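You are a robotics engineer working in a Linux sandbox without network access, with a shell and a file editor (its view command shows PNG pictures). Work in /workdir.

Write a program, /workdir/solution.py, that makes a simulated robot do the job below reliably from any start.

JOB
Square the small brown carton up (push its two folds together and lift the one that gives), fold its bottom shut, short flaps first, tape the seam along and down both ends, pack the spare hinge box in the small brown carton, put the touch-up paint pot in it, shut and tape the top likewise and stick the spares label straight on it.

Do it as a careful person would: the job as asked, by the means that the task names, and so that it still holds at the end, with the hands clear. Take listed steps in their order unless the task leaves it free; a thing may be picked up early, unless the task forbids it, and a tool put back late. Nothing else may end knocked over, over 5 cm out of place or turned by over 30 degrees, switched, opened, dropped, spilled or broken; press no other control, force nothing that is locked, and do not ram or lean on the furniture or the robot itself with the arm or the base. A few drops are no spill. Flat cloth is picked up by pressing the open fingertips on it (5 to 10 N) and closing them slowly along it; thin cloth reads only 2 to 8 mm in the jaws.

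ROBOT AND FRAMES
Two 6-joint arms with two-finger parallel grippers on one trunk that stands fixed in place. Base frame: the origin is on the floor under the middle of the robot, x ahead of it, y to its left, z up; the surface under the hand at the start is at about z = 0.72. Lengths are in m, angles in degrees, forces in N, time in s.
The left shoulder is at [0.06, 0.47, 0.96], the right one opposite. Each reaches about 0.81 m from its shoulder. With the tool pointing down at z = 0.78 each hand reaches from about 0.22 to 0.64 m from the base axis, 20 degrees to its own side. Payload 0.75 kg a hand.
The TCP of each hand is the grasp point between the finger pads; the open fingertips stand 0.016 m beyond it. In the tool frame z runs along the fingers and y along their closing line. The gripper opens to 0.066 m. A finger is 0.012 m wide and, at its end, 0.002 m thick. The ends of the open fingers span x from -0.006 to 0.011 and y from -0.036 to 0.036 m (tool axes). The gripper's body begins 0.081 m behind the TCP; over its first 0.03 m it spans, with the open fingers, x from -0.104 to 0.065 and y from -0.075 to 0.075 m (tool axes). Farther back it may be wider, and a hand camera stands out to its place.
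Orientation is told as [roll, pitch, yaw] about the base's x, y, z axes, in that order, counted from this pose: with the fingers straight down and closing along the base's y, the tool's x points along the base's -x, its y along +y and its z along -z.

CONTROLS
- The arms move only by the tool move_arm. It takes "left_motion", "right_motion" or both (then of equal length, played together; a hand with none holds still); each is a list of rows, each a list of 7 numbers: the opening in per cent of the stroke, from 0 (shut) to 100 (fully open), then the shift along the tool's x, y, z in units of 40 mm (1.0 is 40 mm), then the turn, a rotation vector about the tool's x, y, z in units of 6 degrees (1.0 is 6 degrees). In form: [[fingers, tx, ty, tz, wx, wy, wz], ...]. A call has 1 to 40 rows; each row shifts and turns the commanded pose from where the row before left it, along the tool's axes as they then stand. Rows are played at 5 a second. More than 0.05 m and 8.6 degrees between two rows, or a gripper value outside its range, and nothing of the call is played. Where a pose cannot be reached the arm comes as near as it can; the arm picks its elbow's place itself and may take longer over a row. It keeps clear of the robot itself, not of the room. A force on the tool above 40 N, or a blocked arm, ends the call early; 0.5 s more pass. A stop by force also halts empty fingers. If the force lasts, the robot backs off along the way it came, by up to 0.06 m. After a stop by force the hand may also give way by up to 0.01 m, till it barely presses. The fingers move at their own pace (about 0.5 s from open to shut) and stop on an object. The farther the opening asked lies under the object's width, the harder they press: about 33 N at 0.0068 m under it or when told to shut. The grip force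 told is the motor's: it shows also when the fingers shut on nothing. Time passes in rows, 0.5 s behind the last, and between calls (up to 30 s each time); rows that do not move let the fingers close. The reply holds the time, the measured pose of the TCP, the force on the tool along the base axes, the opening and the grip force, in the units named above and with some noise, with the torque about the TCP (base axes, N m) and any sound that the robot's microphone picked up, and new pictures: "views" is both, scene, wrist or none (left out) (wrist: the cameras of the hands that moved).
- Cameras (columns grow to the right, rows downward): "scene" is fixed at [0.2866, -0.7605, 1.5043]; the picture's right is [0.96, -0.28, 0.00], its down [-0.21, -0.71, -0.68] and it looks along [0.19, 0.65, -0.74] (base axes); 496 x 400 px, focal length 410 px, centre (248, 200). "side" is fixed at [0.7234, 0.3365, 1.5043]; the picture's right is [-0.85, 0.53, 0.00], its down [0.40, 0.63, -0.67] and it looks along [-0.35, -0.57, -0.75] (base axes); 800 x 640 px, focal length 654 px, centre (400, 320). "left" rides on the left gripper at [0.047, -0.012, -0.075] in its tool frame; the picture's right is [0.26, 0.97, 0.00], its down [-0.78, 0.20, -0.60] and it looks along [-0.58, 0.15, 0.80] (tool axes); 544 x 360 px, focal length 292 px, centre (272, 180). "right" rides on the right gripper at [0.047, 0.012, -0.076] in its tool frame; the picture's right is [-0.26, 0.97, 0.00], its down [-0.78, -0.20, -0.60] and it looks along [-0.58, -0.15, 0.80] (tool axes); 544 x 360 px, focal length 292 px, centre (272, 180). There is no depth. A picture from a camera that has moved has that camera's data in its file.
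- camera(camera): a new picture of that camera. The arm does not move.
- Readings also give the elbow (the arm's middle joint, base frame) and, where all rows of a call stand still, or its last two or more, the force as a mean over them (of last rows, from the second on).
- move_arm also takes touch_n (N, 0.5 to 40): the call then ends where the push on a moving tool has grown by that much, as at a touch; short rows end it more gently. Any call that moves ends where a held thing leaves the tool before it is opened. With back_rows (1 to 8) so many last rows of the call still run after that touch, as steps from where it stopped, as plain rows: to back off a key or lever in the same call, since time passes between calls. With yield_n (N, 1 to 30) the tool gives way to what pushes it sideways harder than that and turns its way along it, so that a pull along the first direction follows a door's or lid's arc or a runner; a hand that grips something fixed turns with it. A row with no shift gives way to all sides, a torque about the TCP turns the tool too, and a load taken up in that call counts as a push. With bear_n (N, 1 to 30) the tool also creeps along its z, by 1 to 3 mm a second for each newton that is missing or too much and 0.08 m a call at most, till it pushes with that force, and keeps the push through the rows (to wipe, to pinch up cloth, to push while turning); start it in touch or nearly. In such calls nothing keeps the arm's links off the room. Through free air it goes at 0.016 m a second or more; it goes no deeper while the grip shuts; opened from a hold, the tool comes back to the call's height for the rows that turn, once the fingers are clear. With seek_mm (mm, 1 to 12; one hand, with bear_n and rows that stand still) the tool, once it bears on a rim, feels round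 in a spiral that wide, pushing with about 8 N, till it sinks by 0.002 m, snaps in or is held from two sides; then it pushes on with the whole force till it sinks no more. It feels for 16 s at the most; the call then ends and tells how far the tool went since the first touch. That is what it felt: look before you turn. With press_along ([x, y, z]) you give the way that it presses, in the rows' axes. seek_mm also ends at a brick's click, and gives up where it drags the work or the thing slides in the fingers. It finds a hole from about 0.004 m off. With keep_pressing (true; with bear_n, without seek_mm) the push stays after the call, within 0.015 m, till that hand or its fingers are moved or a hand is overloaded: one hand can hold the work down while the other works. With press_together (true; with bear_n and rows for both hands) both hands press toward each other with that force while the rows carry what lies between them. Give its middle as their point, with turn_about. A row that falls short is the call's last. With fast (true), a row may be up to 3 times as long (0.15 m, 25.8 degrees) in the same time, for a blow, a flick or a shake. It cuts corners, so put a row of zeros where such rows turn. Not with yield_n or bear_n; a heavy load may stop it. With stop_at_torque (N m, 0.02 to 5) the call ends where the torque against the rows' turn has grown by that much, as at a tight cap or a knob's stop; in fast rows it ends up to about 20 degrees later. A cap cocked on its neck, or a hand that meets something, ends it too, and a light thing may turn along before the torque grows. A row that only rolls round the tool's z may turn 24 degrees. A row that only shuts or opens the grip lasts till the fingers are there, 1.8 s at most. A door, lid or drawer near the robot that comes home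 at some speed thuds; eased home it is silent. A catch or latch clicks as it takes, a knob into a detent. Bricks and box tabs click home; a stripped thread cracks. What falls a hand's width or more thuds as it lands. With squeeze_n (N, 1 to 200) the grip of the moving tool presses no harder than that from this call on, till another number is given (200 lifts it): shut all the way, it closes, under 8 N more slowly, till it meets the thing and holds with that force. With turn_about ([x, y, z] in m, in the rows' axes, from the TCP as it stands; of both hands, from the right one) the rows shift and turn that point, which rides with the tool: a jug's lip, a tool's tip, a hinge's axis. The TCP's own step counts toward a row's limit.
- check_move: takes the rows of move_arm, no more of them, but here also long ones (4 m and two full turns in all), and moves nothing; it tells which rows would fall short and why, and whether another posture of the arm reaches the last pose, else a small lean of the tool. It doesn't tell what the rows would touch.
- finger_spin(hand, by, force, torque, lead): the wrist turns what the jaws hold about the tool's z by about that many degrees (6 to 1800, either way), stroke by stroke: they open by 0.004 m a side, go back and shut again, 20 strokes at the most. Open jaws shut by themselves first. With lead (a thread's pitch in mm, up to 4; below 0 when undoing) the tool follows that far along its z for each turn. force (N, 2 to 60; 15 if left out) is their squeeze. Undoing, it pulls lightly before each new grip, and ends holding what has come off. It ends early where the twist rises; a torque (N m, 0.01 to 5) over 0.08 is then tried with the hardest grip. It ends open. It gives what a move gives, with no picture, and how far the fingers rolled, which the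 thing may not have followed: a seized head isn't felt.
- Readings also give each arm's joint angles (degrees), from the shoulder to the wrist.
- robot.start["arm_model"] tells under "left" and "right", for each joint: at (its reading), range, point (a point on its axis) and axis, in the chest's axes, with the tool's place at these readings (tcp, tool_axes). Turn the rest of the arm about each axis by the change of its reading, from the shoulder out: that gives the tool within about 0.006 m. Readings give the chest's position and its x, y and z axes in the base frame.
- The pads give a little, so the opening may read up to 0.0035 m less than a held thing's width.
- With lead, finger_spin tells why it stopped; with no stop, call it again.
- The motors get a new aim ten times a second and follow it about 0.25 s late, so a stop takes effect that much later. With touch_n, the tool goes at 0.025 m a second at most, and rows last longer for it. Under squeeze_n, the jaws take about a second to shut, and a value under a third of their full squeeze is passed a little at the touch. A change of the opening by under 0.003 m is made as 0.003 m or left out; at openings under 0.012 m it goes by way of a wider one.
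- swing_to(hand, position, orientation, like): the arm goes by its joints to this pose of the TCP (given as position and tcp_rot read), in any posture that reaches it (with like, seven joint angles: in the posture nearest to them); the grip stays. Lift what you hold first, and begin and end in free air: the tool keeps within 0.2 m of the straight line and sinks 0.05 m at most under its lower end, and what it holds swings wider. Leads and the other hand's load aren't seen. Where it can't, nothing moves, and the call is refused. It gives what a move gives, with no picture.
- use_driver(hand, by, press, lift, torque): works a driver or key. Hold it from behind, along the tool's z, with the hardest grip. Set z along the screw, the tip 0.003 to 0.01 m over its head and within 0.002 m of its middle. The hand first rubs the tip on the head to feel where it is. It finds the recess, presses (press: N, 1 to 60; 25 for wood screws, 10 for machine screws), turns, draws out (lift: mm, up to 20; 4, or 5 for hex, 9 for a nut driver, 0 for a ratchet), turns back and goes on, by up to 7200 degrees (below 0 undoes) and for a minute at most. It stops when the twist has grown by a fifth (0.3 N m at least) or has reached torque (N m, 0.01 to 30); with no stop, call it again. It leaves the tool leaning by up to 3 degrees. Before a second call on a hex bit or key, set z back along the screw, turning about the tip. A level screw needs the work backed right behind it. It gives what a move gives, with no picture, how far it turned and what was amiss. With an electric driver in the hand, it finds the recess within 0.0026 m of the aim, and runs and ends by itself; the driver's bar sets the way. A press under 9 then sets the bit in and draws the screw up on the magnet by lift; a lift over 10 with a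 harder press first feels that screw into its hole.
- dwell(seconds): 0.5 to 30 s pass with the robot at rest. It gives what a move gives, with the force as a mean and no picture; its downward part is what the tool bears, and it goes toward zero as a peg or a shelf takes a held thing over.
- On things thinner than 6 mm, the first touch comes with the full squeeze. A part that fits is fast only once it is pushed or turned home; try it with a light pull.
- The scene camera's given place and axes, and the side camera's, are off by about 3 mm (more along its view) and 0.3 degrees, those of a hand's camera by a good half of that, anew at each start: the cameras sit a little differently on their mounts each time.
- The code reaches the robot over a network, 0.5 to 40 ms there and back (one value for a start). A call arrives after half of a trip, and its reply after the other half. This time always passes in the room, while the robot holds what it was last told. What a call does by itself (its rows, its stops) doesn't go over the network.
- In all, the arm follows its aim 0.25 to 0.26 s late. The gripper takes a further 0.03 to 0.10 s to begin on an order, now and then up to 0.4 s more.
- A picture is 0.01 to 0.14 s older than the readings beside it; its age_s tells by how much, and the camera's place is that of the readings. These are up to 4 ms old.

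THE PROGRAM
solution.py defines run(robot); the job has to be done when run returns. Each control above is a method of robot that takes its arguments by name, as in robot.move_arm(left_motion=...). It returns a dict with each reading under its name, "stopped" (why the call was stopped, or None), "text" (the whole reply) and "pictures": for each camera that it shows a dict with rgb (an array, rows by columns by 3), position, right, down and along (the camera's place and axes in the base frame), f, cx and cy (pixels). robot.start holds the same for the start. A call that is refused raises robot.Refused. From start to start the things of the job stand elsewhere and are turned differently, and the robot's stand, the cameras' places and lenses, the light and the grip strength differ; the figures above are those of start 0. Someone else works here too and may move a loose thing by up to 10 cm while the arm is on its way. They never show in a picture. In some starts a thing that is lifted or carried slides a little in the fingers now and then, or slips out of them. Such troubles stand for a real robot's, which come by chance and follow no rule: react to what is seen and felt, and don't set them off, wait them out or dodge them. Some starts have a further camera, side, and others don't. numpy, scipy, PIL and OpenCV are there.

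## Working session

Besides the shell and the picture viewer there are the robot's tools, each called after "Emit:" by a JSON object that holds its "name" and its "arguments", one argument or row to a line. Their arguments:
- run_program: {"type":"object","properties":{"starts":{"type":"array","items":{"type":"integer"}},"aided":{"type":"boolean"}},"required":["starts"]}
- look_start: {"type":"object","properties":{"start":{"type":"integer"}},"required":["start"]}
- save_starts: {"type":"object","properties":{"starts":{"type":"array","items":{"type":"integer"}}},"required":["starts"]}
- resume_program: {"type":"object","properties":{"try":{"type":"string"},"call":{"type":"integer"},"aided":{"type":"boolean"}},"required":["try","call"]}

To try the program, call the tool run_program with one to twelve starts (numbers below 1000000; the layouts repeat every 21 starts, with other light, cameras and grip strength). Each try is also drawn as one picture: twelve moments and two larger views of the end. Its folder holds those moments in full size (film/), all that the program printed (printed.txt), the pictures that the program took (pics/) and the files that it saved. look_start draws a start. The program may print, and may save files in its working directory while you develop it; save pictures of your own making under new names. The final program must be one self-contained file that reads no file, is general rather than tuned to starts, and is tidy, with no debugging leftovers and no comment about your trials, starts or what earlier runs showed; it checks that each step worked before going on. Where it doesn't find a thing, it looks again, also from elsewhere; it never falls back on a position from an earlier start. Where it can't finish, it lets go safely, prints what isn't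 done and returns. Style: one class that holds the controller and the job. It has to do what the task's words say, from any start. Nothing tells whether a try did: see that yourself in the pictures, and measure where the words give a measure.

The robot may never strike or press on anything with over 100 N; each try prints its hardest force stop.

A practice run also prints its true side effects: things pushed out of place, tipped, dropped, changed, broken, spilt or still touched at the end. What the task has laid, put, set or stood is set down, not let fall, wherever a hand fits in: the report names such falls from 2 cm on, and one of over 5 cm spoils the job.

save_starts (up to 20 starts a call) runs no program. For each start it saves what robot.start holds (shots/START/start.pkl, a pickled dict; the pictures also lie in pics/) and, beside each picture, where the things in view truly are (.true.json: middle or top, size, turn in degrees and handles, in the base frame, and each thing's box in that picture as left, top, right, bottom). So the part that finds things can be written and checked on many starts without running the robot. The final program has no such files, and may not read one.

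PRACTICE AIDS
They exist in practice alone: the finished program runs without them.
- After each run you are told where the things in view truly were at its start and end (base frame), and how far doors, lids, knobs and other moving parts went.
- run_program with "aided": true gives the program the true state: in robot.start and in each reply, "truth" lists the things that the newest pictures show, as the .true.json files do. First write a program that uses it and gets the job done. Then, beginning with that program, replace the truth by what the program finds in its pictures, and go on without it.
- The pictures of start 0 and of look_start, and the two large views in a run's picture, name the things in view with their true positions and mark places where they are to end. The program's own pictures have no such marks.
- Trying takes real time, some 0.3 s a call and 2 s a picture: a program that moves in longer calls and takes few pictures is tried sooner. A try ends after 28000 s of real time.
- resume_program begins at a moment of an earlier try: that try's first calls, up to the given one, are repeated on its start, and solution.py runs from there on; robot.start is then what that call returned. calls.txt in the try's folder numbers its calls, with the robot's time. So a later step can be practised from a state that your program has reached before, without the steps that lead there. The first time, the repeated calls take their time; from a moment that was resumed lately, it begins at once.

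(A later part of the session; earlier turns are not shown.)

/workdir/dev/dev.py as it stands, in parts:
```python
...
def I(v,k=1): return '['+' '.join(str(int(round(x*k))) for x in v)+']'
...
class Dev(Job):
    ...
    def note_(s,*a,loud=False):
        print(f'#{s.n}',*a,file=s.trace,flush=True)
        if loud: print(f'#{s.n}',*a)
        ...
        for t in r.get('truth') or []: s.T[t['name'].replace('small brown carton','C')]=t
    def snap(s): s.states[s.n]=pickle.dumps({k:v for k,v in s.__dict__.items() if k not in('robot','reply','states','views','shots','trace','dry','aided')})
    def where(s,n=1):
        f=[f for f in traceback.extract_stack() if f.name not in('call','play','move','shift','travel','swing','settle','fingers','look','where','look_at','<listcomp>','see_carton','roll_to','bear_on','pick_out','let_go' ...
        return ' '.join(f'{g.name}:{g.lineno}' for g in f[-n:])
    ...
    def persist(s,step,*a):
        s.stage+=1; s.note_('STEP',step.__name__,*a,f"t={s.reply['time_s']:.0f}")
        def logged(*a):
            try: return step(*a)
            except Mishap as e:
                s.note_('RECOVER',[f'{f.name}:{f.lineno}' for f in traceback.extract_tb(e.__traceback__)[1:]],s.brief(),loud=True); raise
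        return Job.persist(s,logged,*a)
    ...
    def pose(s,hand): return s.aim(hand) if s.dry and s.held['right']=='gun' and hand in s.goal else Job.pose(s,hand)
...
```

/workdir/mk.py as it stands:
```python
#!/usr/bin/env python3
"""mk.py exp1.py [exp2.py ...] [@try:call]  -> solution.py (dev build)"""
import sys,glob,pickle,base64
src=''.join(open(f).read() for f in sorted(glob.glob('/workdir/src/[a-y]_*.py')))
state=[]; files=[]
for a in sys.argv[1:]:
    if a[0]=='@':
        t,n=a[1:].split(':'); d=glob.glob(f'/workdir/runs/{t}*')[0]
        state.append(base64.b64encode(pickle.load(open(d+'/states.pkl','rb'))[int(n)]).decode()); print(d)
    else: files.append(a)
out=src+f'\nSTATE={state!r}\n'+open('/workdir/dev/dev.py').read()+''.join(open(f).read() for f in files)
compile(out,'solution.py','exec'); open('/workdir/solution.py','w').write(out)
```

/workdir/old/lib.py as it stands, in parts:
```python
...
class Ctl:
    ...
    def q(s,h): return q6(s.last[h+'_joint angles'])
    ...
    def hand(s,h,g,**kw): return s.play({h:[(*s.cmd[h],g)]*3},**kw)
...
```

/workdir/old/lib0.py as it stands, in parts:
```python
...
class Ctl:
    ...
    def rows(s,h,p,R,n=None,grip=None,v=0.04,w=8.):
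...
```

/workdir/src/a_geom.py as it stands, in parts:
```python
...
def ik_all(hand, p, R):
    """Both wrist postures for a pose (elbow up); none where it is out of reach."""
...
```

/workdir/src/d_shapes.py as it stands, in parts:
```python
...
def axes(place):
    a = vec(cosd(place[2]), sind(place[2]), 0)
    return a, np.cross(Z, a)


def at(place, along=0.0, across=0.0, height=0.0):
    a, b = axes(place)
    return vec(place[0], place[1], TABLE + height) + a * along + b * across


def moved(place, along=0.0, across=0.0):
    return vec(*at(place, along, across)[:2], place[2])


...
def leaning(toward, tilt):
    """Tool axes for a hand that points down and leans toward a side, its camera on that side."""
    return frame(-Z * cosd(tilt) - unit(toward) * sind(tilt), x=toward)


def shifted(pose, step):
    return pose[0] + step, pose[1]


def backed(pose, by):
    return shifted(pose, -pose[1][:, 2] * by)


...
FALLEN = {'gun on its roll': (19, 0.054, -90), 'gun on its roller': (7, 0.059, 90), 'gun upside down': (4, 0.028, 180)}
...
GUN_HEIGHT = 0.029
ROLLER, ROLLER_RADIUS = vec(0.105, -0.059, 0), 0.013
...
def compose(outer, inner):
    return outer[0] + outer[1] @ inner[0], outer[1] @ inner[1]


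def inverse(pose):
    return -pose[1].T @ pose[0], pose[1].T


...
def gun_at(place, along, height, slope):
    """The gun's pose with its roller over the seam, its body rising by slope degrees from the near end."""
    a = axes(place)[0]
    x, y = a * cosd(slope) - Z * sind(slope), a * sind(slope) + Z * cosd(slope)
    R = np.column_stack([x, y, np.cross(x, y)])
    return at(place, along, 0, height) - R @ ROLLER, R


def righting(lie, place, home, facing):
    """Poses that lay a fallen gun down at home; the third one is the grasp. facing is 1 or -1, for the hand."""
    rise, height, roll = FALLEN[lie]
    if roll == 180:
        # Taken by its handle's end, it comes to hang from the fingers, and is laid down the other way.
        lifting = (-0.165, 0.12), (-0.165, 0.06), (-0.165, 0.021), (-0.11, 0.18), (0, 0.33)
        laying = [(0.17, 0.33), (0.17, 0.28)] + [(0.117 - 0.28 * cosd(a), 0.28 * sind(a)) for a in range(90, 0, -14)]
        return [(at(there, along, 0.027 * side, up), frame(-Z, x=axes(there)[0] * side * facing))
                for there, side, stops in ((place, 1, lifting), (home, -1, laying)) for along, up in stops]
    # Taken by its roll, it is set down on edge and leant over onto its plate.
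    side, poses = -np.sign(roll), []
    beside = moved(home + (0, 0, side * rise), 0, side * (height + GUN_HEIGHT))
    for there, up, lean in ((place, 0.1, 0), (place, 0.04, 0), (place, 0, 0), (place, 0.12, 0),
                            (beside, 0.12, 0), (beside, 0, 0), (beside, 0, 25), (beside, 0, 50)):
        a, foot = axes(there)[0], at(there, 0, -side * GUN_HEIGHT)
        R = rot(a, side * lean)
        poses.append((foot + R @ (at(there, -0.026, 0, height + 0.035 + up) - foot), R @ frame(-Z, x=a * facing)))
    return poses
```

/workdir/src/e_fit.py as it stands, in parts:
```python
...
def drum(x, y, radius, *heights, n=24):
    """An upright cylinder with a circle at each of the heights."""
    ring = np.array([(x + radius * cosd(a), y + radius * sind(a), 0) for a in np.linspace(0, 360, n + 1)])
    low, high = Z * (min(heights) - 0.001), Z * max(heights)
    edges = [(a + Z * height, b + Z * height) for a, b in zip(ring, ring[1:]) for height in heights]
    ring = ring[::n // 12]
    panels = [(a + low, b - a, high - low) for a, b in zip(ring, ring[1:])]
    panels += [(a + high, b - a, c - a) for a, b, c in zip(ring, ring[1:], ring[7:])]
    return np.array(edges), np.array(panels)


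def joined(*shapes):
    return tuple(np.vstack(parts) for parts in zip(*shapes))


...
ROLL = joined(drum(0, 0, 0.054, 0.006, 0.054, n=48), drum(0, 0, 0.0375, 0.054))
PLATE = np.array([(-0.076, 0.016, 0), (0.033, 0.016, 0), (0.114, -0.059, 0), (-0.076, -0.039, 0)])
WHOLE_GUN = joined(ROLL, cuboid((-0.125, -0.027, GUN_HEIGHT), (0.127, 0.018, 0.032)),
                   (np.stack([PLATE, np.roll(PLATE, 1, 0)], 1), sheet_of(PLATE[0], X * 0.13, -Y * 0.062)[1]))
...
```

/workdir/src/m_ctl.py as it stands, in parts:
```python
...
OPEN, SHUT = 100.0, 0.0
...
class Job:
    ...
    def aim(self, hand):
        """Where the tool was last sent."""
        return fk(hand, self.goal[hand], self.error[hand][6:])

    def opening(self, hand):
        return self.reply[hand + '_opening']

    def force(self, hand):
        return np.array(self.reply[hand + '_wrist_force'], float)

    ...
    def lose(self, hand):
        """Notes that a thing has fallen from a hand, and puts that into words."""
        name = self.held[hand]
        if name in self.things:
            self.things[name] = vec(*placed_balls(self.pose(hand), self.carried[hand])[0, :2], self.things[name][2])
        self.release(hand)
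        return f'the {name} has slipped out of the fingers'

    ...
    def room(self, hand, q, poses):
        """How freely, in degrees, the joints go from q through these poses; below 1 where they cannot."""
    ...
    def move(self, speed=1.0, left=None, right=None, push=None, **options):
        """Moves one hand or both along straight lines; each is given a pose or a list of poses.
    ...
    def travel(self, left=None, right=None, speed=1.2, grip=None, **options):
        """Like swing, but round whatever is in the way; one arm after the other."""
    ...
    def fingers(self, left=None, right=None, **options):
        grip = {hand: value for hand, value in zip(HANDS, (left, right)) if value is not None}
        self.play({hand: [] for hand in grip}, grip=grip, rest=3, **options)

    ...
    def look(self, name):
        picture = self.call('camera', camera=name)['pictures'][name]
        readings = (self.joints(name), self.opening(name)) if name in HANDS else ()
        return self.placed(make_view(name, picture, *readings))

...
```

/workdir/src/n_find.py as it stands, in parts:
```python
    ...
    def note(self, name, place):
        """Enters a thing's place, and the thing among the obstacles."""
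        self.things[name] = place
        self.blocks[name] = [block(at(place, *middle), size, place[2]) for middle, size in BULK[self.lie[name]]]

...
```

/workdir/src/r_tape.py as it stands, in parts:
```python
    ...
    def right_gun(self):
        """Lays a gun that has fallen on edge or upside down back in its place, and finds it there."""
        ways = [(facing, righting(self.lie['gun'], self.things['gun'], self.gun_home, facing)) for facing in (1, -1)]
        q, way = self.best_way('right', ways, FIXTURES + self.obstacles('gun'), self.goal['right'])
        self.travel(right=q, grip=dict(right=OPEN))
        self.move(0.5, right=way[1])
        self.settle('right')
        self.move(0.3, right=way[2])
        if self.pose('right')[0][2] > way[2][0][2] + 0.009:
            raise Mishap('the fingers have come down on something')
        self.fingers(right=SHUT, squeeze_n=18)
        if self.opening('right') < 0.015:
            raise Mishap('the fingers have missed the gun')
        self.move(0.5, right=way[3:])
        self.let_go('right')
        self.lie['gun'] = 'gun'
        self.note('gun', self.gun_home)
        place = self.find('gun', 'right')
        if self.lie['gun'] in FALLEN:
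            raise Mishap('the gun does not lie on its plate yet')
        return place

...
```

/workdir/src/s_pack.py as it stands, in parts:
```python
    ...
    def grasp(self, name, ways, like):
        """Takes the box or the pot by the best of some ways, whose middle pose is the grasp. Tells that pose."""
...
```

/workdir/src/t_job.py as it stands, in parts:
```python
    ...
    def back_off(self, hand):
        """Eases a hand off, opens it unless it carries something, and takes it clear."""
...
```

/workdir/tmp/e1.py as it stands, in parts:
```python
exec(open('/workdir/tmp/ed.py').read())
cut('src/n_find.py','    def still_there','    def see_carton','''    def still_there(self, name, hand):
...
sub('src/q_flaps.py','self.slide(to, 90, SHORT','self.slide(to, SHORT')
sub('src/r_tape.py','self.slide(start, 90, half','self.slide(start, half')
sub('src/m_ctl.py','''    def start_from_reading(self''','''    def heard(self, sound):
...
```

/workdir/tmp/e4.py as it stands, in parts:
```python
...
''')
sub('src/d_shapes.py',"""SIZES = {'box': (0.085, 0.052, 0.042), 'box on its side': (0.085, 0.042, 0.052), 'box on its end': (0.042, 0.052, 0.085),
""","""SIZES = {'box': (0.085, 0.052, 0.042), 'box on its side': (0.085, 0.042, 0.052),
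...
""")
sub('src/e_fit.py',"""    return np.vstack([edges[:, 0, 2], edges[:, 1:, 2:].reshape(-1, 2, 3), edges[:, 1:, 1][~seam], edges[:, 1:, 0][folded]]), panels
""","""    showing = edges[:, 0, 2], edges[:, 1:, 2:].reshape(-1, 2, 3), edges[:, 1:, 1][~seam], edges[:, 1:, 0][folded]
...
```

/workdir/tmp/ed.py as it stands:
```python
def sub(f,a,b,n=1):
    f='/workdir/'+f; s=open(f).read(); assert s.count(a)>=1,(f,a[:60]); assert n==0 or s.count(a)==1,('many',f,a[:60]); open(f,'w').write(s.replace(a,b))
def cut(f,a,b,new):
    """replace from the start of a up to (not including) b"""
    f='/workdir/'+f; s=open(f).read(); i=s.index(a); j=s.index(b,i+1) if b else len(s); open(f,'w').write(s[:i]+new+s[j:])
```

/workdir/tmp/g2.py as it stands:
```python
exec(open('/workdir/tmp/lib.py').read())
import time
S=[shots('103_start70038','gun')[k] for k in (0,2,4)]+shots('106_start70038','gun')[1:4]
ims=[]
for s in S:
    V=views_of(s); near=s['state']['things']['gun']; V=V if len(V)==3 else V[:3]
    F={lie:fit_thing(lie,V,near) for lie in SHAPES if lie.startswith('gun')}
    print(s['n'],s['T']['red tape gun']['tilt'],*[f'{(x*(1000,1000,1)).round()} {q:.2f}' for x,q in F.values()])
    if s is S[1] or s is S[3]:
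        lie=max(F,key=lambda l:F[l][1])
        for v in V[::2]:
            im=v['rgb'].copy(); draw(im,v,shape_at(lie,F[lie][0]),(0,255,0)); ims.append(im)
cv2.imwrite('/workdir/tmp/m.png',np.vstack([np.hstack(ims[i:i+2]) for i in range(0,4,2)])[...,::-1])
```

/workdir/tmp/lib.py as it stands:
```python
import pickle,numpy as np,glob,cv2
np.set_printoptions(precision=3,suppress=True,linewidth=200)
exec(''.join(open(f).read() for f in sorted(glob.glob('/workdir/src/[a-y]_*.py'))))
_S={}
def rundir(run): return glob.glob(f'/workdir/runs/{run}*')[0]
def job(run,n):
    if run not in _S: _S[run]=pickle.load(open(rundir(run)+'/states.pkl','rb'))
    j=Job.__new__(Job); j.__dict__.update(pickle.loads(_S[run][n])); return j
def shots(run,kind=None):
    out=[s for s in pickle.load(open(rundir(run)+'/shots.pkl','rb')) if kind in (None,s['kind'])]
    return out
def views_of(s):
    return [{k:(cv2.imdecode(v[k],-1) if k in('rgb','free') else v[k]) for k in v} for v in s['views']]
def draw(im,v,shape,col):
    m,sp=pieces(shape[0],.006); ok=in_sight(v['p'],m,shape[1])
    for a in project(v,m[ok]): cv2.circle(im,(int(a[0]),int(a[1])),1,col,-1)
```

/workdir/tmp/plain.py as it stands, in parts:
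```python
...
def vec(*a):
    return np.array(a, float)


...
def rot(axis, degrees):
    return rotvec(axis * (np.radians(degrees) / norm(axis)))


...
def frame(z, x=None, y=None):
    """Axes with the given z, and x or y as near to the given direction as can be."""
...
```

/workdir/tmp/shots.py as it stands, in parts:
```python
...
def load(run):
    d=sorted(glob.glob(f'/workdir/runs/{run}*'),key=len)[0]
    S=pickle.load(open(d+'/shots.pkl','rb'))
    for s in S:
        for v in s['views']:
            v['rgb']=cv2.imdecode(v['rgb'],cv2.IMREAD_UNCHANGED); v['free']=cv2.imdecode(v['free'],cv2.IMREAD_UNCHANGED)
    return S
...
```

View /workdir/tmp/m.png

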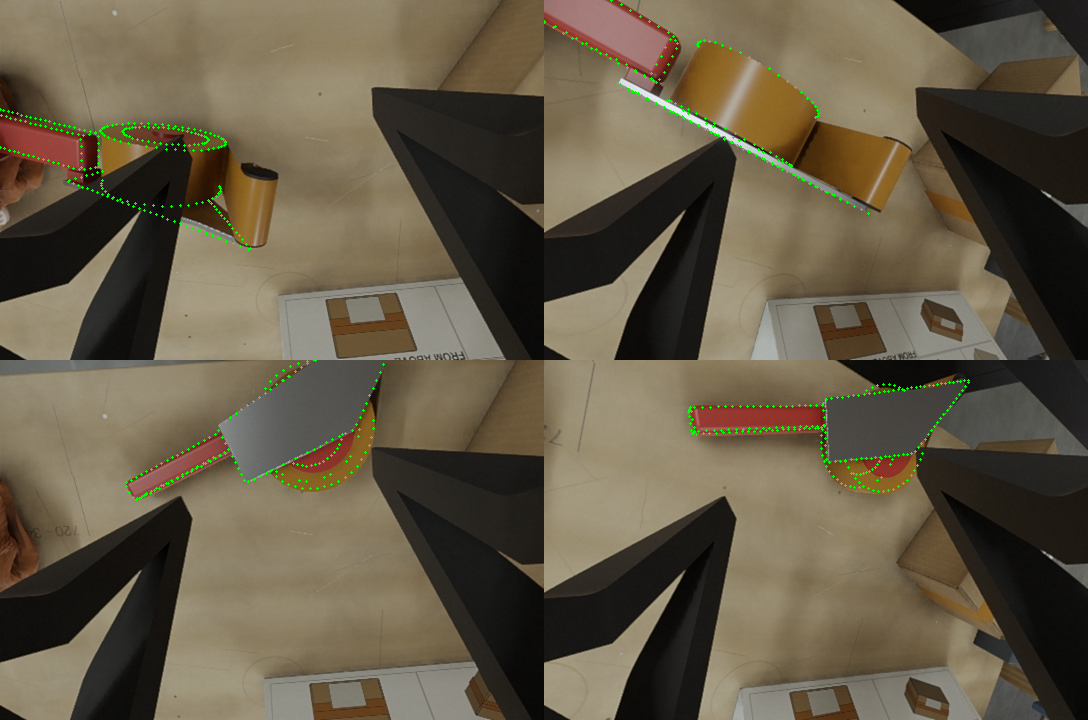

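```bash
cd /workdir && cat > tmp/e.py <<'E'
exec(open('/workdir/tmp/ed.py').read())
sub('src/e_fit.py',"    panels += [(a + high, b - a, c - a) for a, b, c in zip(ring, ring[1:], ring[7:])]","    panels += [(a + end, b - a, c - a) for a, b, c in zip(ring, ring[1:], ring[7:]) for end in (low, high)]")
sub('src/e_fit.py',"WHOLE_GUN = joined(ROLL, cuboid","WHOLE_GUN = joined(ROLL, drum(0, 0, 0.0375, 0.006), cuboid")
E
python3 tmp/e.py; python3 tmp/g2.py; cat > dev/e63.py <<'E'
def experiment(c):
    play=c.play
    def slow(rows,**k):
        if 'right_gun' in c.where(2) and len(rows.get('right',[]))>25:
            for i in range(0,len(rows['right']),6):
                play({'right':rows['right'][i:i+6]},**k); c.look('scene'); g=c.T['red tape gun']
                c.note_('G',I(c.pose('right')[0],1000),'h',I(g['handles'][0],1000),'c',I(g['centre'],1000),g['yaw'],g['tilt'],I(c.force('right')),round(c.opening('right'),4),loud=True)
            return True
        return play(rows,**k)
    c.play=slow
    c.persist(c.tidy_gun)
    c.look('scene'); g=c.T['red tape gun']; c.note_('BACK',g['centre'],g['yaw'],g['tilt'],loud=True)
E
sed -i "s/'send')\]/'send','slow')]/; s/'robot','reply','states'/'play','robot','reply','states'/" dev/dev.py; ./mk.py dev/e63.py @106_start70038:623; grep -n "^#62[0-9]" runs/106_start70038/trace.txt | cut -c1-60
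```

```text
181 0 [ 470. -532.    0.] 0.37 [ 481. -529.    1.] 0.04 [ 472. -554.    1.] 0.07 [ 472. -532.  -67.] 0.16
554 90 [ 625. -314.  -12.] 0.04 [ 445. -500.   76.] 0.27 [ 445. -500. -104.] 0.15 [ 424. -490. -106.] 0.04
581 90 [ 625. -315.  -12.] 0.05 [ 445. -499.   76.] 0.24 [ 444. -502. -104.] 0.14 [ 423. -490. -109.] 0.05
602 176 [ 335. -334.  -36.] 0.13 [ 328. -351.  109.] 0.10 [ 332. -357.  108.] 0.09 [ 335. -333.  111.] 0.25
615 176 [ 335. -334.  -36.] 0.13 [ 328. -351.  109.] 0.10 [ 332. -357.  108.] 0.09 [ 335. -333.  111.] 0.25
629 176 [ 335. -334.  -36.] 0.15 [ 328. -351.  109.] 0.10 [ 332. -357.  108.] 0.08 [ 335. -333.  113.] 0.26
/workdir/runs/106_start70038
39:#620 recover:2332 C[358 -155 772] 155 t90 w88 L[0 0 0][5 
40:#621 recover:2332 C[358 -155 772] 155 t90 w88  R[-2 1 1][
41:#624 see recover:2332 [396 -76 -26] 87 off [10 16 9] q [2
42:#625 find:1310 C[358 -155 772] 155 t90 w88  R[0 1 -1][-6 
43:#628 find:1310 C[358 -155 772] 155 t90 w88  R[0 -2 -2][-1
44:#629 thing grasp_gun:1874 find:1311 gun 3 15 12 11 err[12
```

```bash
cd /workdir && ./mk.py dev/e63.py @106_start70038:624
```

```text
/workdir/runs/106_start70038
```

Emit:
{"name": "resume_program", "arguments": {
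  "try": "106_start70038",
  "call": 624,
  "aided": true
}}

```text
start 70038: the program ran to its end; ended at 1332 s after 118 calls; force stops 0; side effects: spares gun is still touched; picture: runs/107_start70038/film.png
truly, at the start (base frame, m): small brown carton middle [0.468, -0.068, 0.722], turned -88.0 degrees; spare hinge box middle [0.443, -0.416, 0.741], turned -30.0 degrees; small brown carton inside top [0.423, -0.069, 0.808], turned -88.0 degrees; touch-up paint pot middle [0.592, -0.429, 0.748], turned -98.0 degrees; spares label middle [0.524, 0.15, 0.795], turned -95.0 degrees; small brown carton left bottom flap middle [0.377, -0.035, 0.729], turned to 0.0 degrees (shut 90.0, open 0.0); small brown carton front bottom flap middle [0.374, -0.071, 0.722], turned to 0.0 degrees (shut 90.0, open 0.0); small brown carton left wall middle [0.467, -0.032, 0.729], turned to 2.0 degrees (shut 90.0, open 0.0); label feeder middle [0.55, 0.148, 0.757], turned -95.0 degrees; red tape gun middle [0.434, -0.54, 0.749], turned 1.0 degrees; small brown carton left top flap middle [0.557, -0.03, 0.729], turned to 0.0 degrees (shut 90.0, open 0.0); small brown carton back wall middle [0.473, -0.237, 0.732], turned to 178.0 degrees (shut 90.0, open 0.0); small brown carton back bottom flap middle [0.379, -0.24, 0.732], turned to 0.0 degrees (shut 90.0, open 0.0); small brown carton front top flap middle [0.562, -0.065, 0.722], turned to 0.0 degrees (shut 90.0, open 0.0); small brown carton right top flap middle [0.564, -0.27, 0.725], turned to -0.0 degrees (shut 90.0, open 0.0); small brown carton back top flap middle [0.567, -0.234, 0.732], turned to 0.0 degrees (shut 90.0, open 0.0)
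truly, at the end (base frame, m): small brown carton middle [0.358, -0.155, 0.772], turned 155.0 degrees; spares label middle [0.409, -0.036, 0.825], turned -116.0 degrees; red tape gun middle [0.342, -0.37, 0.747], turned 117.0 degrees; orange t-shirt middle [0.428, -0.748, 0.762], its own corners (two of the hem, then the upper outer ends) [[0.332, -0.756, 0.722], [0.438, -0.729, 0.722], [0.348, -0.878, 0.732], [0.356, -0.689, 0.721]], the middle of its top edge [0.537, -0.78, 0.725], 12% lying open; small brown carton right top flap middle [0.322, -0.04, 0.815], turned to 95.8 degrees (shut 90.0, open 0.0); small brown carton back top flap middle [0.409, -0.034, 0.823], turned to 90.4 degrees (shut 90.0, open 0.0); small brown carton right wall middle [0.283, -0.022, 0.772], turned to 87.8 degrees (shut 90.0, open 0.0); small brown carton back wall middle [0.427, 0.005, 0.772], turned to 92.2 degrees (shut 90.0, open 0.0); small brown carton front top flap middle [0.377, -0.116, 0.823], turned to 90.2 degrees (shut 90.0, open 0.0); small brown carton left top flap middle [0.463, -0.11, 0.817], turned to 92.7 degrees (shut 90.0, open 0.0); small brown carton left wall middle [0.503, -0.127, 0.772], turned to 87.8 degrees (shut 90.0, open 0.0); label feeder middle [0.55, 0.148, 0.757], turned -95.0 degrees
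truly, parts that move: small brown carton left bottom flap turns from 90 (shut) to 0 (open) degrees: 0 at the start, 0 to 0 on the way, 0 at the end; small brown carton front bottom flap turns from 90 (shut) to 0 (open) degrees: 0 at the start, 0 to 0 on the way, 0 at the end; small brown carton left wall turns from 90 (shut) to 0 (open) degrees: 2 at the start, 2 to 87.8 on the way, 87.8 at the end; small brown carton left top flap turns from 90 (shut) to 0 (open) degrees: 0 at the start, 0 to 93 on the way, 92.7 at the end; small brown carton back wall turns from 90 (shut) to 0 (open) degrees: 178 at the start, 92.2 to 178 on the way, 92.2 at the end; small brown carton back bottom flap turns from 90 (shut) to 0 (open) degrees: 0 at the start, 0 to 0 on the way, 0 at the end; small brown carton front top flap turns from 90 (shut) to 0 (open) degrees: 0 at the start, 0 to 90.2 on the way, 90.2 at the end; small brown carton right top flap turns from 90 (shut) to 0 (open) degrees: -0 at the start, -0 to 95.8 on the way, 95.8 at the end
#629 thing grasp_gun:1887 find:1333 gun upside down 3 14 9 7 25 err[18 7 0] t176
#635 RECOVER ['tidy_gun:1952', 'grasp_gun:1889', 'right_gun:1876', 'move:1048', 'by_lines:978'] C[358 -155 772] 155 t90 w88
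Mishap: a pose is out of reach.
#650 thing grasp_gun:1887 find:1333 gun upside down 3 13 7 7 25 err[18 8 1] t176
#656 RECOVER ['tidy_gun:1952', 'grasp_gun:1889', 'right_gun:1876', 'move:1048', 'by_lines:978'] C[358 -155 772] 155 t90 w88
Mishap: a pose is out of reach.
#671 thing grasp_gun:1887 find:1333 gun upside down 3 13 7 8 24 err[17 9 1] t176
#677 RECOVER ['tidy_gun:1952', 'grasp_gun:1889', 'right_gun:1876', 'move:1048', 'by_lines:978'] C[358 -155 772] 155 t90 w88
Mishap: a pose is out of reach.
#692 thing grasp_gun:1887 find:1333 gun upside down 3 12 7 7 25 err[16 9 1] t176
#699 RECOVER ['tidy_gun:1952', 'grasp_gun:1889', 'right_gun:1876', 'move:1048', 'by_lines:978'] C[358 -155 772] 155 t90 w88
Mishap: a pose is out of reach.
#714 thing grasp_gun:1887 find:1333 gun upside down 3 12 7 5 25 err[17 10 1] t176
#721 RECOVER ['tidy_gun:1952', 'grasp_gun:1889', 'right_gun:1876', 'move:1048', 'by_lines:978'] C[358 -155 772] 155 t90 w88
Mishap: a pose is out of reach.
#736 thing grasp_gun:1887 find:1333 gun upside down 3 13 5 8 26 err[16 10 1] t176
#742 RECOVER ['tidy_gun:1952', 'grasp_gun:1889', 'right_gun:1876', 'move:1048', 'by_lines:978'] C[358 -155 772] 155 t90 w88
Mishap: a pose is out of reach.
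ERROR ['experiment:2573', 'persist:2462', 'persist:2359'] Mishap('one step has failed too often')
```

```bash
cd /workdir && grep -n "JOINT_LOW\|JOINT_HIGH" src/a_geom.py | head -3; cat > tmp/g4.py <<'E'
exec(open('/workdir/tmp/lib.py').read())
j=job('107_start70038',629); print(j.things['gun'],j.gun_home)
for facing in (1,-1):
    way=righting(j.lie['gun'],j.things['gun'],j.gun_home,facing)
    print(facing)
    for p in way: print(p[0],[q.round() for q in ik_all('right',*p)])
E
python3 tmp/g4.py
```

```text
83:JOINT_LOW = vec(-175, -104, 2, -175, -105, -175)
84:JOINT_HIGH = vec(175, 70, 178, 175, 126, 175)
173:    return min((q - JOINT_LOW).min(), (JOINT_HIGH - q).min())
[  0.335  -0.333 111.667] [ 0.47  -0.531  0.333]
1
[ 0.371 -0.497  0.84 ] [array([ -5.,   7., 127.,   0.,  46.,  63.]), array([  -5.,    7.,  127., -180.,  -46., -117.])]
[ 0.371 -0.497  0.78 ] [array([ -5.,  17., 129.,   0.,  34.,  63.]), array([  -5.,   17.,  129., -180.,  -34., -117.])]
[ 0.371 -0.497  0.741] [array([ -5.,  24., 129.,   0.,  27.,  63.]), array([  -5.,   24.,  129., -180.,  -27., -117.])]
[ 0.351 -0.446  0.9  ] [array([  5.,  -4., 127.,   0.,  57.,  73.]), array([   5.,   -4.,  127., -180.,  -57., -107.])]
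[ 0.31  -0.343  1.05 ] [array([ 27., -15., 108.,   0.,  87.,  95.]), array([  27.,  -15.,  108., -180.,  -87.,  -85.])]
[ 0.64  -0.558  1.05 ] []
[ 0.64  -0.558  1.   ] []
[ 0.587 -0.558  1.   ] [array([ -9.,  40.,  41.,   0.,  99., -10.]), array([  -9.,   40.,   41., -180.,  -99.,  170.])]
[ 0.519 -0.558  0.992] [array([-11.,  22.,  72.,   0.,  85., -11.]), array([ -11.,   22.,   72., -180.,  -85.,  169.])]
[ 0.456 -0.559  0.967] [array([-13.,  11.,  94.,   0.,  75., -13.]), array([ -13.,   11.,   94., -180.,  -75.,  167.])]
[ 0.4   -0.559  0.928] [array([-15.,   4., 111.,   0.,  65., -15.]), array([ -15.,    4.,  111., -180.,  -65.,  165.])]
[ 0.355 -0.559  0.877] [array([-17.,   2., 125.,   0.,  53., -17.]), array([ -17.,    2.,  125., -180.,  -53.,  163.])]
[ 0.324 -0.559  0.816] [array([-19.,   7., 135.,   0.,  38., -19.]), array([ -19.,    7.,  135., -180.,  -38.,  161.])]
[ 0.309 -0.559  0.749] [array([-20.,  18., 139.,   0.,  22., -20.]), array([ -20.,   18.,  139., -180.,  -22.,  160.])]
-1
[ 0.371 -0.497  0.84 ] [array([  -5.,    7.,  127.,    0.,   46., -117.]), array([  -5.,    7.,  127., -180.,  -46.,   63.])]
[ 0.371 -0.497  0.78 ] [array([  -5.,   17.,  129.,    0.,   34., -117.]), array([  -5.,   17.,  129., -180.,  -34.,   63.])]
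[ 0.371 -0.497  0.741] [array([  -5.,   24.,  129.,    0.,   27., -117.]), array([  -5.,   24.,  129., -180.,  -27.,   63.])]
[ 0.351 -0.446  0.9  ] [array([   5.,   -4.,  127.,    0.,   57., -107.]), array([   5.,   -4.,  127., -180.,  -57.,   73.])]
[ 0.31  -0.343  1.05 ] [array([ 27., -15., 108.,   0.,  87., -85.]), array([  27.,  -15.,  108., -180.,  -87.,   95.])]
[ 0.64  -0.558  1.05 ] []
[ 0.64  -0.558  1.   ] []
[ 0.587 -0.558  1.   ] [array([ -9.,  40.,  41.,   0.,  99., 170.]), array([  -9.,   40.,   41., -180.,  -99.,  -10.])]
[ 0.519 -0.558  0.992] [array([-11.,  22.,  72.,   0.,  85., 169.]), array([ -11.,   22.,   72., -180.,  -85.,  -11.])]
[ 0.456 -0.559  0.967] [array([-13.,  11.,  94.,   0.,  75., 167.]), array([ -13.,   11.,   94., -180.,  -75.,  -13.])]
[ 0.4   -0.559  0.928] [array([-15.,   4., 111.,   0.,  65., 165.]), array([ -15.,    4.,  111., -180.,  -65.,  -15.])]
[ 0.355 -0.559  0.877] [array([-17.,   2., 125.,   0.,  53., 163.]), array([ -17.,    2.,  125., -180.,  -53.,  -17.])]
[ 0.324 -0.559  0.816] [array([-19.,   7., 135.,   0.,  38., 161.]), array([ -19.,    7.,  135., -180.,  -38.,  -19.])]
[ 0.309 -0.559  0.749] [array([-20.,  18., 139.,   0.,  22., 160.]), array([ -20.,   18.,  139., -180.,  -22.,  -20.])]
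```

```bash
cd /workdir && cat > tmp/e.py <<'E'
exec(open('/workdir/tmp/ed.py').read())
cut('src/d_shapes.py',"        lifting = ","    # Taken by its roll","""        lifting = (-0.165, 0.12, 0), (-0.165, 0.06, 0), (-0.165, 0.021, 0), (-0.11, 0.18, 0), (0, 0.33, 0)
        laying = (0.04, 0.32, 35), (0.02, 0.275, 35), (-0.07, 0.245, 25), (-0.15, 0.17, 15), (-0.165, 0.029, 0)
        return [(at(there, along, 0.027 * side, up), leaning(axes(there)[0] * side * facing, lean * facing))
                for there, side, stops in ((place, 1, lifting), (home, -1, laying)) for along, up, lean in stops]
""")
E
python3 tmp/e.py; python3 tmp/g4.py | cut -c1-80; cat > tmp/g5.py <<'E'
exec(open('/workdir/tmp/lib.py').read())
j=job('107_start70038',629)
H=[]
for r in sorted(glob.glob('/workdir/runs/10[13]_*')):
    S=pickle.load(open(r+'/states.pkl','rb')); H.append(pickle.loads(S[max(S)])['gun_home'])
print(np.min(H,0),np.max(H,0))
for lie in FALLEN:
  out=[]
  for home in H[::3]:
    for p in ((.38,-.6),(.48,-.55),(.35,-.35)):
      for h in range(-135,181,45):
        best=-99
        for facing in (1,-1):
            way=righting(lie,vec(*p,h),home,facing)
            for q in ik_all('right',*way[0]): best=max(best,j.room('right',q,way[1:]))
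        out.append(best)
  out=np.array(out).reshape(-1,3,8); print(lie,(out>1).mean().round(2),(out>1).mean((1,2)).round(2)); print((out>1).mean(0).round(1))
E
python3 tmp/g5.py
```

```text
[  0.335  -0.333 111.667] [ 0.47  -0.531  0.333]
1
[ 0.371 -0.497  0.84 ] [array([ -5.,   7., 127.,   0.,  46.,  63.]), array([  -5
[ 0.371 -0.497  0.78 ] [array([ -5.,  17., 129.,   0.,  34.,  63.]), array([  -5
[ 0.371 -0.497  0.741] [array([ -5.,  24., 129.,   0.,  27.,  63.]), array([  -5
[ 0.351 -0.446  0.9  ] [array([  5.,  -4., 127.,   0.,  57.,  73.]), array([   5
[ 0.31  -0.343  1.05 ] [array([ 27., -15., 108.,   0.,  87.,  95.]), array([  27
[ 0.51  -0.558  1.04 ] [array([-15.,  -1., 102.,  12.,  46., -21.]), array([ -15
[ 0.49  -0.558  0.995] [array([-16.,  -3., 113.,  15.,  37., -26.]), array([ -16
[ 0.4   -0.559  0.965] [array([-19., -12., 126.,  12.,  43., -27.]), array([ -19
[ 0.32  -0.559  0.89 ] [array([-23., -13., 141.,   9.,  39., -30.]), array([ -23
[ 0.305 -0.559  0.749] [array([-20.,  18., 140.,   0.,  22., -20.]), array([ -20
-1
[ 0.371 -0.497  0.84 ] [array([  -5.,    7.,  127.,    0.,   46., -117.]), array
[ 0.371 -0.497  0.78 ] [array([  -5.,   17.,  129.,    0.,   34., -117.]), array
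[ 0.371 -0.497  0.741] [array([  -5.,   24.,  129.,    0.,   27., -117.]), array
[ 0.351 -0.446  0.9  ] [array([   5.,   -4.,  127.,    0.,   57., -107.]), array
[ 0.31  -0.343  1.05 ] [array([ 27., -15., 108.,   0.,  87., -85.]), array([  27
[ 0.51  -0.558  1.04 ] [array([-15.,  -1., 102.,  12.,  46., 159.]), array([ -15
[ 0.49  -0.558  0.995] [array([-16.,  -3., 113.,  15.,  37., 154.]), array([ -16
[ 0.4   -0.559  0.965] [array([-19., -12., 126.,  12.,  43., 153.]), array([ -19
[ 0.32  -0.559  0.89 ] [array([-23., -13., 141.,   9.,  39., 150.]), array([ -23
[ 0.305 -0.559  0.749] [array([-20.,  18., 140.,   0.,  22., 160.]), array([ -20
[  0.456  -0.592 -10.   ] [ 0.611 -0.522  8.333]
gun on its roll 0.88 [1. 1. 1. 1. 1. 1. 1. 0.]
[[0.9 0.9 0.9 0.9 0.9 0.9 0.9 0.9]
 [0.9 0.9 0.9 0.9 0.9 0.9 0.9 0.9]
 [0.9 0.9 0.9 0.9 0.9 0.9 0.9 0.9]]
gun on its roller 0.95 [0.96 0.92 0.96 0.96 0.96 0.96 0.96 0.96]
[[1.  1.  1.  1.  1.  1.  1.  0.9]
 [1.  1.  1.  1.  1.  1.  1.  0.9]
 [1.  1.  1.  1.  1.  1.  1.  0.1]]
gun upside down 0.94 [0.92 0.96 0.96 0.96 0.92 0.92 0.92 0.96]
[[1.  1.  1.  1.  1.  1.  1.  1. ]
 [1.  1.  1.  1.  1.  1.  1.  0. ]
 [1.  1.  1.  0.5 1.  1.  1.  1. ]]
```

```bash
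cd /workdir && cat > tmp/e.py <<'E'
exec(open('/workdir/tmp/ed.py').read())
sub('src/r_tape.py',"""        ways = [(facing, righting(self.lie['gun'], self.things['gun'], self.gun_home, facing)) for facing in (1, -1)]
""","""        home = vec(min(self.gun_home[0], 0.5), *self.gun_home[1:])
        ways = [(facing, righting(self.lie['gun'], self.things['gun'], home, facing)) for facing in (1, -1)]
""")
sub('src/r_tape.py',"self.note('gun', self.gun_home)","self.note('gun', home)")
sub('src/r_tape.py',"upside down back in its place, and finds it there","upside down on its plate near its place, and finds it there")
E
python3 tmp/e.py; ./mk.py dev/e63.py @106_start70038:624
```

```text
/workdir/runs/106_start70038
```

Emit:
{"name": "resume_program", "arguments": {
  "try": "106_start70038",
  "call": 624,
  "aided": true
}}

```text
start 70038: the program ran to its end; ended at 1220 s after 61 calls; force stops 0; side effects: none; picture: runs/108_start70038/film.png
truly, at the start (base frame, m): small brown carton middle [0.468, -0.068, 0.722], turned -88.0 degrees; spare hinge box middle [0.443, -0.416, 0.741], turned -30.0 degrees; small brown carton inside top [0.423, -0.069, 0.808], turned -88.0 degrees; touch-up paint pot middle [0.592, -0.429, 0.748], turned -98.0 degrees; spares label middle [0.524, 0.15, 0.795], turned -95.0 degrees; small brown carton left bottom flap middle [0.377, -0.035, 0.729], turned to 0.0 degrees (shut 90.0, open 0.0); small brown carton front bottom flap middle [0.374, -0.071, 0.722], turned to 0.0 degrees (shut 90.0, open 0.0); small brown carton left wall middle [0.467, -0.032, 0.729], turned to 2.0 degrees (shut 90.0, open 0.0); label feeder middle [0.55, 0.148, 0.757], turned -95.0 degrees; red tape gun middle [0.434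, -0.54, 0.749], turned 1.0 degrees; small brown carton left top flap middle [0.557, -0.03, 0.729], turned to 0.0 degrees (shut 90.0, open 0.0); small brown carton back wall middle [0.473, -0.237, 0.732], turned to 178.0 degrees (shut 90.0, open 0.0); small brown carton back bottom flap middle [0.379, -0.24, 0.732], turned to 0.0 degrees (shut 90.0, open 0.0); small brown carton front top flap middle [0.562, -0.065, 0.722], turned to 0.0 degrees (shut 90.0, open 0.0); small brown carton right top flap middle [0.564, -0.27, 0.725], turned to -0.0 degrees (shut 90.0, open 0.0); small brown carton back top flap middle [0.567, -0.234, 0.732], turned to 0.0 degrees (shut 90.0, open 0.0)
truly, at the end (base frame, m): small brown carton middle [0.358, -0.155, 0.772], turned 155.0 degrees; spares label middle [0.409, -0.036, 0.825], turned -116.0 degrees; red tape gun middle [0.434, -0.539, 0.749], turned 1.0 degrees; orange t-shirt middle [0.428, -0.748, 0.762], its own corners (two of the hem, then the upper outer ends) [[0.332, -0.756, 0.722], [0.438, -0.729, 0.722], [0.348, -0.878, 0.732], [0.356, -0.689, 0.721]], the middle of its top edge [0.537, -0.78, 0.725], 12% lying open; small brown carton right top flap middle [0.322, -0.04, 0.815], turned to 95.8 degrees (shut 90.0, open 0.0); small brown carton back top flap middle [0.409, -0.034, 0.823], turned to 90.4 degrees (shut 90.0, open 0.0); small brown carton right wall middle [0.283, -0.022, 0.772], turned to 87.8 degrees (shut 90.0, open 0.0); small brown carton back wall middle [0.427, 0.005, 0.772], turned to 92.2 degrees (shut 90.0, open 0.0); small brown carton front top flap middle [0.377, -0.116, 0.823], turned to 90.2 degrees (shut 90.0, open 0.0); small brown carton left top flap middle [0.463, -0.11, 0.817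], turned to 92.7 degrees (shut 90.0, open 0.0); label feeder middle [0.55, 0.148, 0.757], turned -95.0 degrees; small brown carton left wall middle [0.503, -0.127, 0.772], turned to 87.8 degrees (shut 90.0, open 0.0)
truly, parts that move: small brown carton left bottom flap turns from 90 (shut) to 0 (open) degrees: 0 at the start, 0 to 0 on the way, 0 at the end; small brown carton front bottom flap turns from 90 (shut) to 0 (open) degrees: 0 at the start, 0 to 0 on the way, 0 at the end; small brown carton left wall turns from 90 (shut) to 0 (open) degrees: 2 at the start, 2 to 87.8 on the way, 87.8 at the end; small brown carton left top flap turns from 90 (shut) to 0 (open) degrees: 0 at the start, 0 to 92.7 on the way, 92.7 at the end; small brown carton back wall turns from 90 (shut) to 0 (open) degrees: 178 at the start, 92.2 to 178 on the way, 92.2 at the end; small brown carton back bottom flap turns from 90 (shut) to 0 (open) degrees: 0 at the start, 0 to 0 on the way, 0 at the end; small brown carton front top flap turns from 90 (shut) to 0 (open) degrees: 0 at the start, 0 to 90.2 on the way, 90.2 at the end; small brown carton right top flap turns from 90 (shut) to 0 (open) degrees: -0 at the start, -0 to 95.8 on the way, 95.8 at the end
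#629 thing grasp_gun:1888 find:1333 gun upside down 3 13 10 8 25 err[18 7 0] t176
#638 G [363 -470 819] h [348 -436 810] c [330 -347 783] 113.0 163 [5 0 -8] 0.0218
#640 G [352 -443 899] h [337 -411 878] c [323 -336 822] 114.0 143 [0 0 -8] 0.0218
#642 G [333 -399 969] h [320 -372 938] c [316 -321 858] 114.0 121 [0 1 -8] 0.0218
#644 G [315 -350 1038] h [306 -334 997] c [317 -317 904] 115.0 97 [2 0 -9] 0.0218
#646 G [354 -385 1048] h [347 -373 1005] c [365 -359 913] 41.0 90 [-4 0 -4] 0.0218
#648 G [402 -440 1042] h [398 -433 998] c [425 -420 907] -6.0 81 [0 1 0] 0.0218
#650 G [452 -494 1039] h [454 -490 992] c [487 -476 904] -5.0 73 [-6 0 -6] 0.0218
#652 G [503 -547 1038] h [507 -545 991] c [537 -528 902] 0.0 71 [-8 2 -5] 0.0218
#654 G [480 -556 999] h [486 -555 952] c [523 -538 866] 0.0 67 [6 0 3] 0.0218
#656 G [402 -558 968] h [417 -557 923] c [476 -539 851] 1.0 50 [8 -2 -2] 0.0218
#658 G [343 -559 911] h [366 -558 872] c [445 -540 822] 1.0 32 [8 -3 -2] 0.0218
#660 G [314 -560 833] h [343 -559 804] c [434 -540 782] 1.0 13 [-2 -1 2] 0.0218
#662 G [310 -561 753] h [342 -560 743] c [434 -541 753] 1.0 6 [-7 2 25] 0.0218
#685 BACK [0.434, -0.539, 0.749] 1.0 0
```

```bash
cd /workdir && sed -i 's/(-0.165, 0.029, 0)$/(-0.165, 0.039, 0)/' src/d_shapes.py && cat > dev/e64.py <<'E'
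def experiment(c):
    for x,y,hd,roll,h in [(.56,-.40,-10,18,.03),(.54,-.40,-30,16,.03)]:
        c.persist(c.grasp_gun)
        p,R=gun_at(vec(x,y,hd),0,h,6)
        R2=rot(R[:,0],-roll)@R; p=p+R@ROLLER-R2@ROLLER
        pose=compose((p,R2),inverse(c.in_hand))
        c.travel(right=[shifted(pose,Z*.12),pose],speed=.8); c.move(.4,right=pose,rest=2)
        c.lose('right'); c.fingers(right=OPEN); c.move(.5,right=backed(c.aim('right'),.06)); c.back_off('right')
        c.look('scene'); g=c.T['red tape gun']; c.note_('DROP',hd,roll,g['centre'],g['yaw'],g['tilt'],loud=True)
        c.persist(c.tidy_gun)
        c.look('scene'); g=c.T['red tape gun']; c.note_('BACK',g['centre'],g['yaw'],g['tilt'],loud=True)
E
tail -3 runs/108_start70038/calls.txt; ./mk.py dev/e64.py @108_start70038:685
```

```text
683 1218.7 s move_arm
684 1220.0 s move_arm
685 1220.0 s camera
/workdir/runs/108_start70038
```

Emit:
{"name": "resume_program", "arguments": {
  "try": "108_start70038",
  "call": 685,
  "aided": true
}}

```text
start 70038: the program ran to its end; ended at 1570 s after 200 calls; force stops 0; side effects: spares gun is still touched; picture: runs/109_start70038/film.png
truly, at the start (base frame, m): small brown carton middle [0.468, -0.068, 0.722], turned -88.0 degrees; spare hinge box middle [0.443, -0.416, 0.741], turned -30.0 degrees; small brown carton inside top [0.423, -0.069, 0.808], turned -88.0 degrees; touch-up paint pot middle [0.592, -0.429, 0.748], turned -98.0 degrees; spares label middle [0.524, 0.15, 0.795], turned -95.0 degrees; small brown carton left bottom flap middle [0.377, -0.035, 0.729], turned to 0.0 degrees (shut 90.0, open 0.0); small brown carton front bottom flap middle [0.374, -0.071, 0.722], turned to 0.0 degrees (shut 90.0, open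 0.0); small brown carton left wall middle [0.467, -0.032, 0.729], turned to 2.0 degrees (shut 90.0, open 0.0); label feeder middle [0.55, 0.148, 0.757], turned -95.0 degrees; red tape gun middle [0.434, -0.54, 0.749], turned 1.0 degrees; small brown carton left top flap middle [0.557, -0.03, 0.729], turned to 0.0 degrees (shut 90.0, open 0.0); small brown carton back wall middle [0.473, -0.237, 0.732], turned to 178.0 degrees (shut 90.0, open 0.0); small brown carton back bottom flap middle [0.379, -0.24, 0.732], turned to 0.0 degrees (shut 90.0, open 0.0); small brown carton front top flap middle [0.562, -0.065, 0.722], turned to 0.0 degrees (shut 90.0, open 0.0); small brown carton right top flap middle [0.564, -0.27, 0.725], turned to -0.0 degrees (shut 90.0, open 0.0); small brown carton back top flap middle [0.567, -0.234, 0.732], turned to 0.0 degrees (shut 90.0, open 0.0)
truly, at the end (base frame, m): small brown carton middle [0.366, -0.15, 0.772], turned 158.0 degrees; spares label middle [0.41, -0.028, 0.825], turned -112.0 degrees; small brown carton left wall middle [0.509, -0.114, 0.772], turned to 87.8 degrees (shut 90.0, open 0.0); carton leaflet middle [0.749, -0.19, 0.853], turned -89.0 degrees; red tape gun middle [0.607, -0.363, 0.747], turned -79.0 degrees; small brown carton left top flap middle [0.468, -0.099, 0.817], turned to 92.7 degrees (shut 90.0, open 0.0); small brown carton front top flap middle [0.383, -0.11, 0.823], turned to 90.2 degrees (shut 90.0, open 0.0); small brown carton back top flap middle [0.409, -0.027, 0.823], turned to 90.4 degrees (shut 90.0, open 0.0); small brown carton right top flap middle [0.323, -0.037, 0.815], turned to 95.8 degrees (shut 90.0, open 0.0); small brown carton back wall middle [0.425, 0.013, 0.772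], turned to 92.2 degrees (shut 90.0, open 0.0); small brown carton right wall middle [0.283, -0.023, 0.772], turned to 87.8 degrees (shut 90.0, open 0.0); label feeder middle [0.55, 0.148, 0.757], turned -95.0 degrees
truly, parts that move: small brown carton left bottom flap turns from 90 (shut) to 0 (open) degrees: 0 at the start, 0 to 0 on the way, 0 at the end; small brown carton front bottom flap turns from 90 (shut) to 0 (open) degrees: 0 at the start, 0 to 0 on the way, 0 at the end; small brown carton left wall turns from 90 (shut) to 0 (open) degrees: 2 at the start, 2 to 87.8 on the way, 87.8 at the end; small brown carton left top flap turns from 90 (shut) to 0 (open) degrees: 0 at the start, 0 to 92.7 on the way, 92.7 at the end; small brown carton back wall turns from 90 (shut) to 0 (open) degrees: 178 at the start, 92.2 to 178 on the way, 92.2 at the end; small brown carton back bottom flap turns from 90 (shut) to 0 (open) degrees: 0 at the start, 0 to 0 on the way, 0 at the end; small brown carton front top flap turns from 90 (shut) to 0 (open) degrees: 0 at the start, 0 to 90.2 on the way, 90.2 at the end; small brown carton right top flap turns from 90 (shut) to 0 (open) degrees: -0 at the start, -0 to 95.8 on the way, 95.8 at the end
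#705 TEXT experiment:2571 right hand out of reach, approached as far as the arm can: row 2 (row 2: the arm would meet the robot's body; short by 0.015 m and 0.0 degre
#708 TEXT back_off:2337 right hand out of reach, approached as far as the arm can: row 1 (row 1: the arm would meet the robot's body; short by 0.014 m and 0.0 degre
#711 DROP -10 18 [0.415, -0.318, 0.749] 6.0 0
#737 BACK [0.438, -0.539, 0.749] 1.0 0
#758 TEXT experiment:2571 right hand out of reach, approached as far as the arm can: row 2 (row 2: the arm would meet the robot's body; short by 0.015 m and 0.0 degre
#761 TEXT back_off:2337 right hand out of reach, approached as far as the arm can: row 3 (row 3: the arm would meet the robot's body; short by 0.004 m and 0.0 degre
#763 DROP -30 16 [0.389, -0.33, 0.888] -25.0 78
#769 thing grasp_gun:1888 find:1333 gun upside down 3 10 8 9 35 err[-15 -6 0] t176
#776 RECOVER ['tidy_gun:1953', 'grasp_gun:1890', 'right_gun:1877', 'move:1048', 'by_lines:978'] C[366 -150 772] 158 t90 w88
Mishap: a pose is out of reach.
#792 thing grasp_gun:1888 find:1333 gun upside down 3 12 6 5 27 err[-14 -7 0] t176
#796 RECOVER ['tidy_gun:1953', 'grasp_gun:1890', 'right_gun:1877', 'move:1048', 'by_lines:978'] C[366 -150 772] 158 t90 w88
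Mishap: a pose is out of reach.
#812 thing grasp_gun:1888 find:1333 gun upside down 3 11 5 5 27 err[-13 -7 1] t176
#819 RECOVER ['tidy_gun:1953', 'grasp_gun:1890', 'right_gun:1877', 'move:1048', 'by_lines:978'] C[366 -150 772] 158 t90 w88
Mishap: a pose is out of reach.
#835 thing grasp_gun:1888 find:1333 gun upside down 3 12 5 6 27 err[-13 -7 0] t176
#842 RECOVER ['tidy_gun:1953', 'grasp_gun:1890', 'right_gun:1877', 'move:1048', 'by_lines:978'] C[366 -150 772] 158 t90 w88
Mishap: a pose is out of reach.
#858 thing grasp_gun:1888 find:1333 gun upside down 3 12 6 5 27 err[-15 -5 0] t176
#862 RECOVER ['tidy_gun:1953', 'grasp_gun:1890', 'right_gun:1877', 'move:1048', 'by_lines:978'] C[366 -150 772] 158 t90 w88
Mishap: a pose is out of reach.
#878 thing grasp_gun:1888 find:1333 gun upside down 3 12 6 5 27 err[-15 -5 -1] t176
#885 RECOVER ['tidy_gun:1953', 'grasp_gun:1890', 'right_gun:1877', 'move:1048', 'by_lines:978'] C[366 -150 772] 158 t90 w88
Mishap: a pose is out of reach.
ERROR ['experiment:2573', 'persist:2463', 'persist:2360'] Mishap('one step has failed too often')
```

```bash
cd /workdir && cat > tmp/e.py <<'E'
exec(open('/workdir/tmp/ed.py').read())
cut('src/d_shapes.py',"def righting",None,'''def turning_over(place, home, facing):
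    """Poses that take a gun that lies upside down by its handle's end, let it hang, and lay it down the other way."""
    inward, a = at(home) - at(place), axes(home)[0]
    lifting = (-0.165, 0.12, 0), (-0.165, 0.06, 0), (-0.165, 0.021, 0), (-0.11, 0.18, 0.15), (0, 0.32, 0.7)
    laying = (0.04, 0.32, 35), (0.02, 0.275, 35), (-0.07, 0.245, 25), (-0.15, 0.17, 15), (-0.165, 0.039, 0)
    return ([(at(place, along, 0.027, up) + inward * share, leaning(axes(place)[0] * facing, 0))
             for along, up, share in lifting]
            + [(at(home, along, -0.027, up), leaning(-a * facing, lean * facing)) for along, up, lean in laying])


def righting(lie, place, home, facing):
    """Poses that lay a fallen gun down at home; the third one is the grasp. facing is 1 or -1, for the hand.
    A gun on edge is taken by its roll, set down beside its home and leant over onto its plate."""
    rise, height, roll = FALLEN[lie]
    if roll == 180:
        return turning_over(place, home, facing)
    side, poses = -np.sign(roll), []
    beside = moved(home + (0, 0, side * rise), 0, side * (height + GUN_HEIGHT))
    for there, up, lean in ((place, 0.1, 0), (place, 0.04, 0), (place, 0, 0), (place, 0.12, 0),
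                            (beside, 0.12, 0), (beside, 0, 0), (beside, 0, 25), (beside, 0, 50)):
        a, foot = axes(there)[0], at(there, 0, -side * GUN_HEIGHT)
        R = rot(a, side * lean)
        poses.append((foot + R @ (at(there, -0.026, 0, height + 0.035 + up) - foot), R @ frame(-Z, x=a * facing)))
    return poses
''')
E
python3 tmp/e.py; sed -i 's/((.38,-.6),(.48,-.55),(.35,-.35))/((.38,-.6),(.6,-.55),(.6,-.38))/; s/for home in H\[::3\]:/for home in [vec(min(h[0],.5),*h[1:]) for h in H[::4]]:/' tmp/g5.py; python3 tmp/g5.py; sed -i 's/    c.persist(c.tidy_gun)/    c.persist(c.tidy_gun)/' dev/e63.py; ./mk.py dev/e63.py @109_start70038:764
```

```text
[  0.456  -0.592 -10.   ] [ 0.611 -0.522  8.333]
gun on its roll 1.0 [1. 1. 1. 1. 1. 1.]
[[1. 1. 1. 1. 1. 1. 1. 1.]
 [1. 1. 1. 1. 1. 1. 1. 1.]
 [1. 1. 1. 1. 1. 1. 1. 1.]]
gun on its roller 0.95 [0.96 0.96 0.96 0.96 0.96 0.92]
[[1.  1.  1.  1.  1.  1.  1.  0.8]
 [1.  1.  1.  1.  1.  1.  1.  0.8]
 [1.  1.  1.  1.  1.  1.  1.  0.2]]
gun upside down 0.68 [0.67 0.71 0.67 0.67 0.67 0.71]
[[1.  1.  1.  1.  1.  1.  1.  1. ]
 [0.  1.  1.  1.  1.  1.  0.  0. ]
 [0.  0.  1.  0.3 1.  1.  0.  0. ]]
/workdir/runs/109_start70038
```

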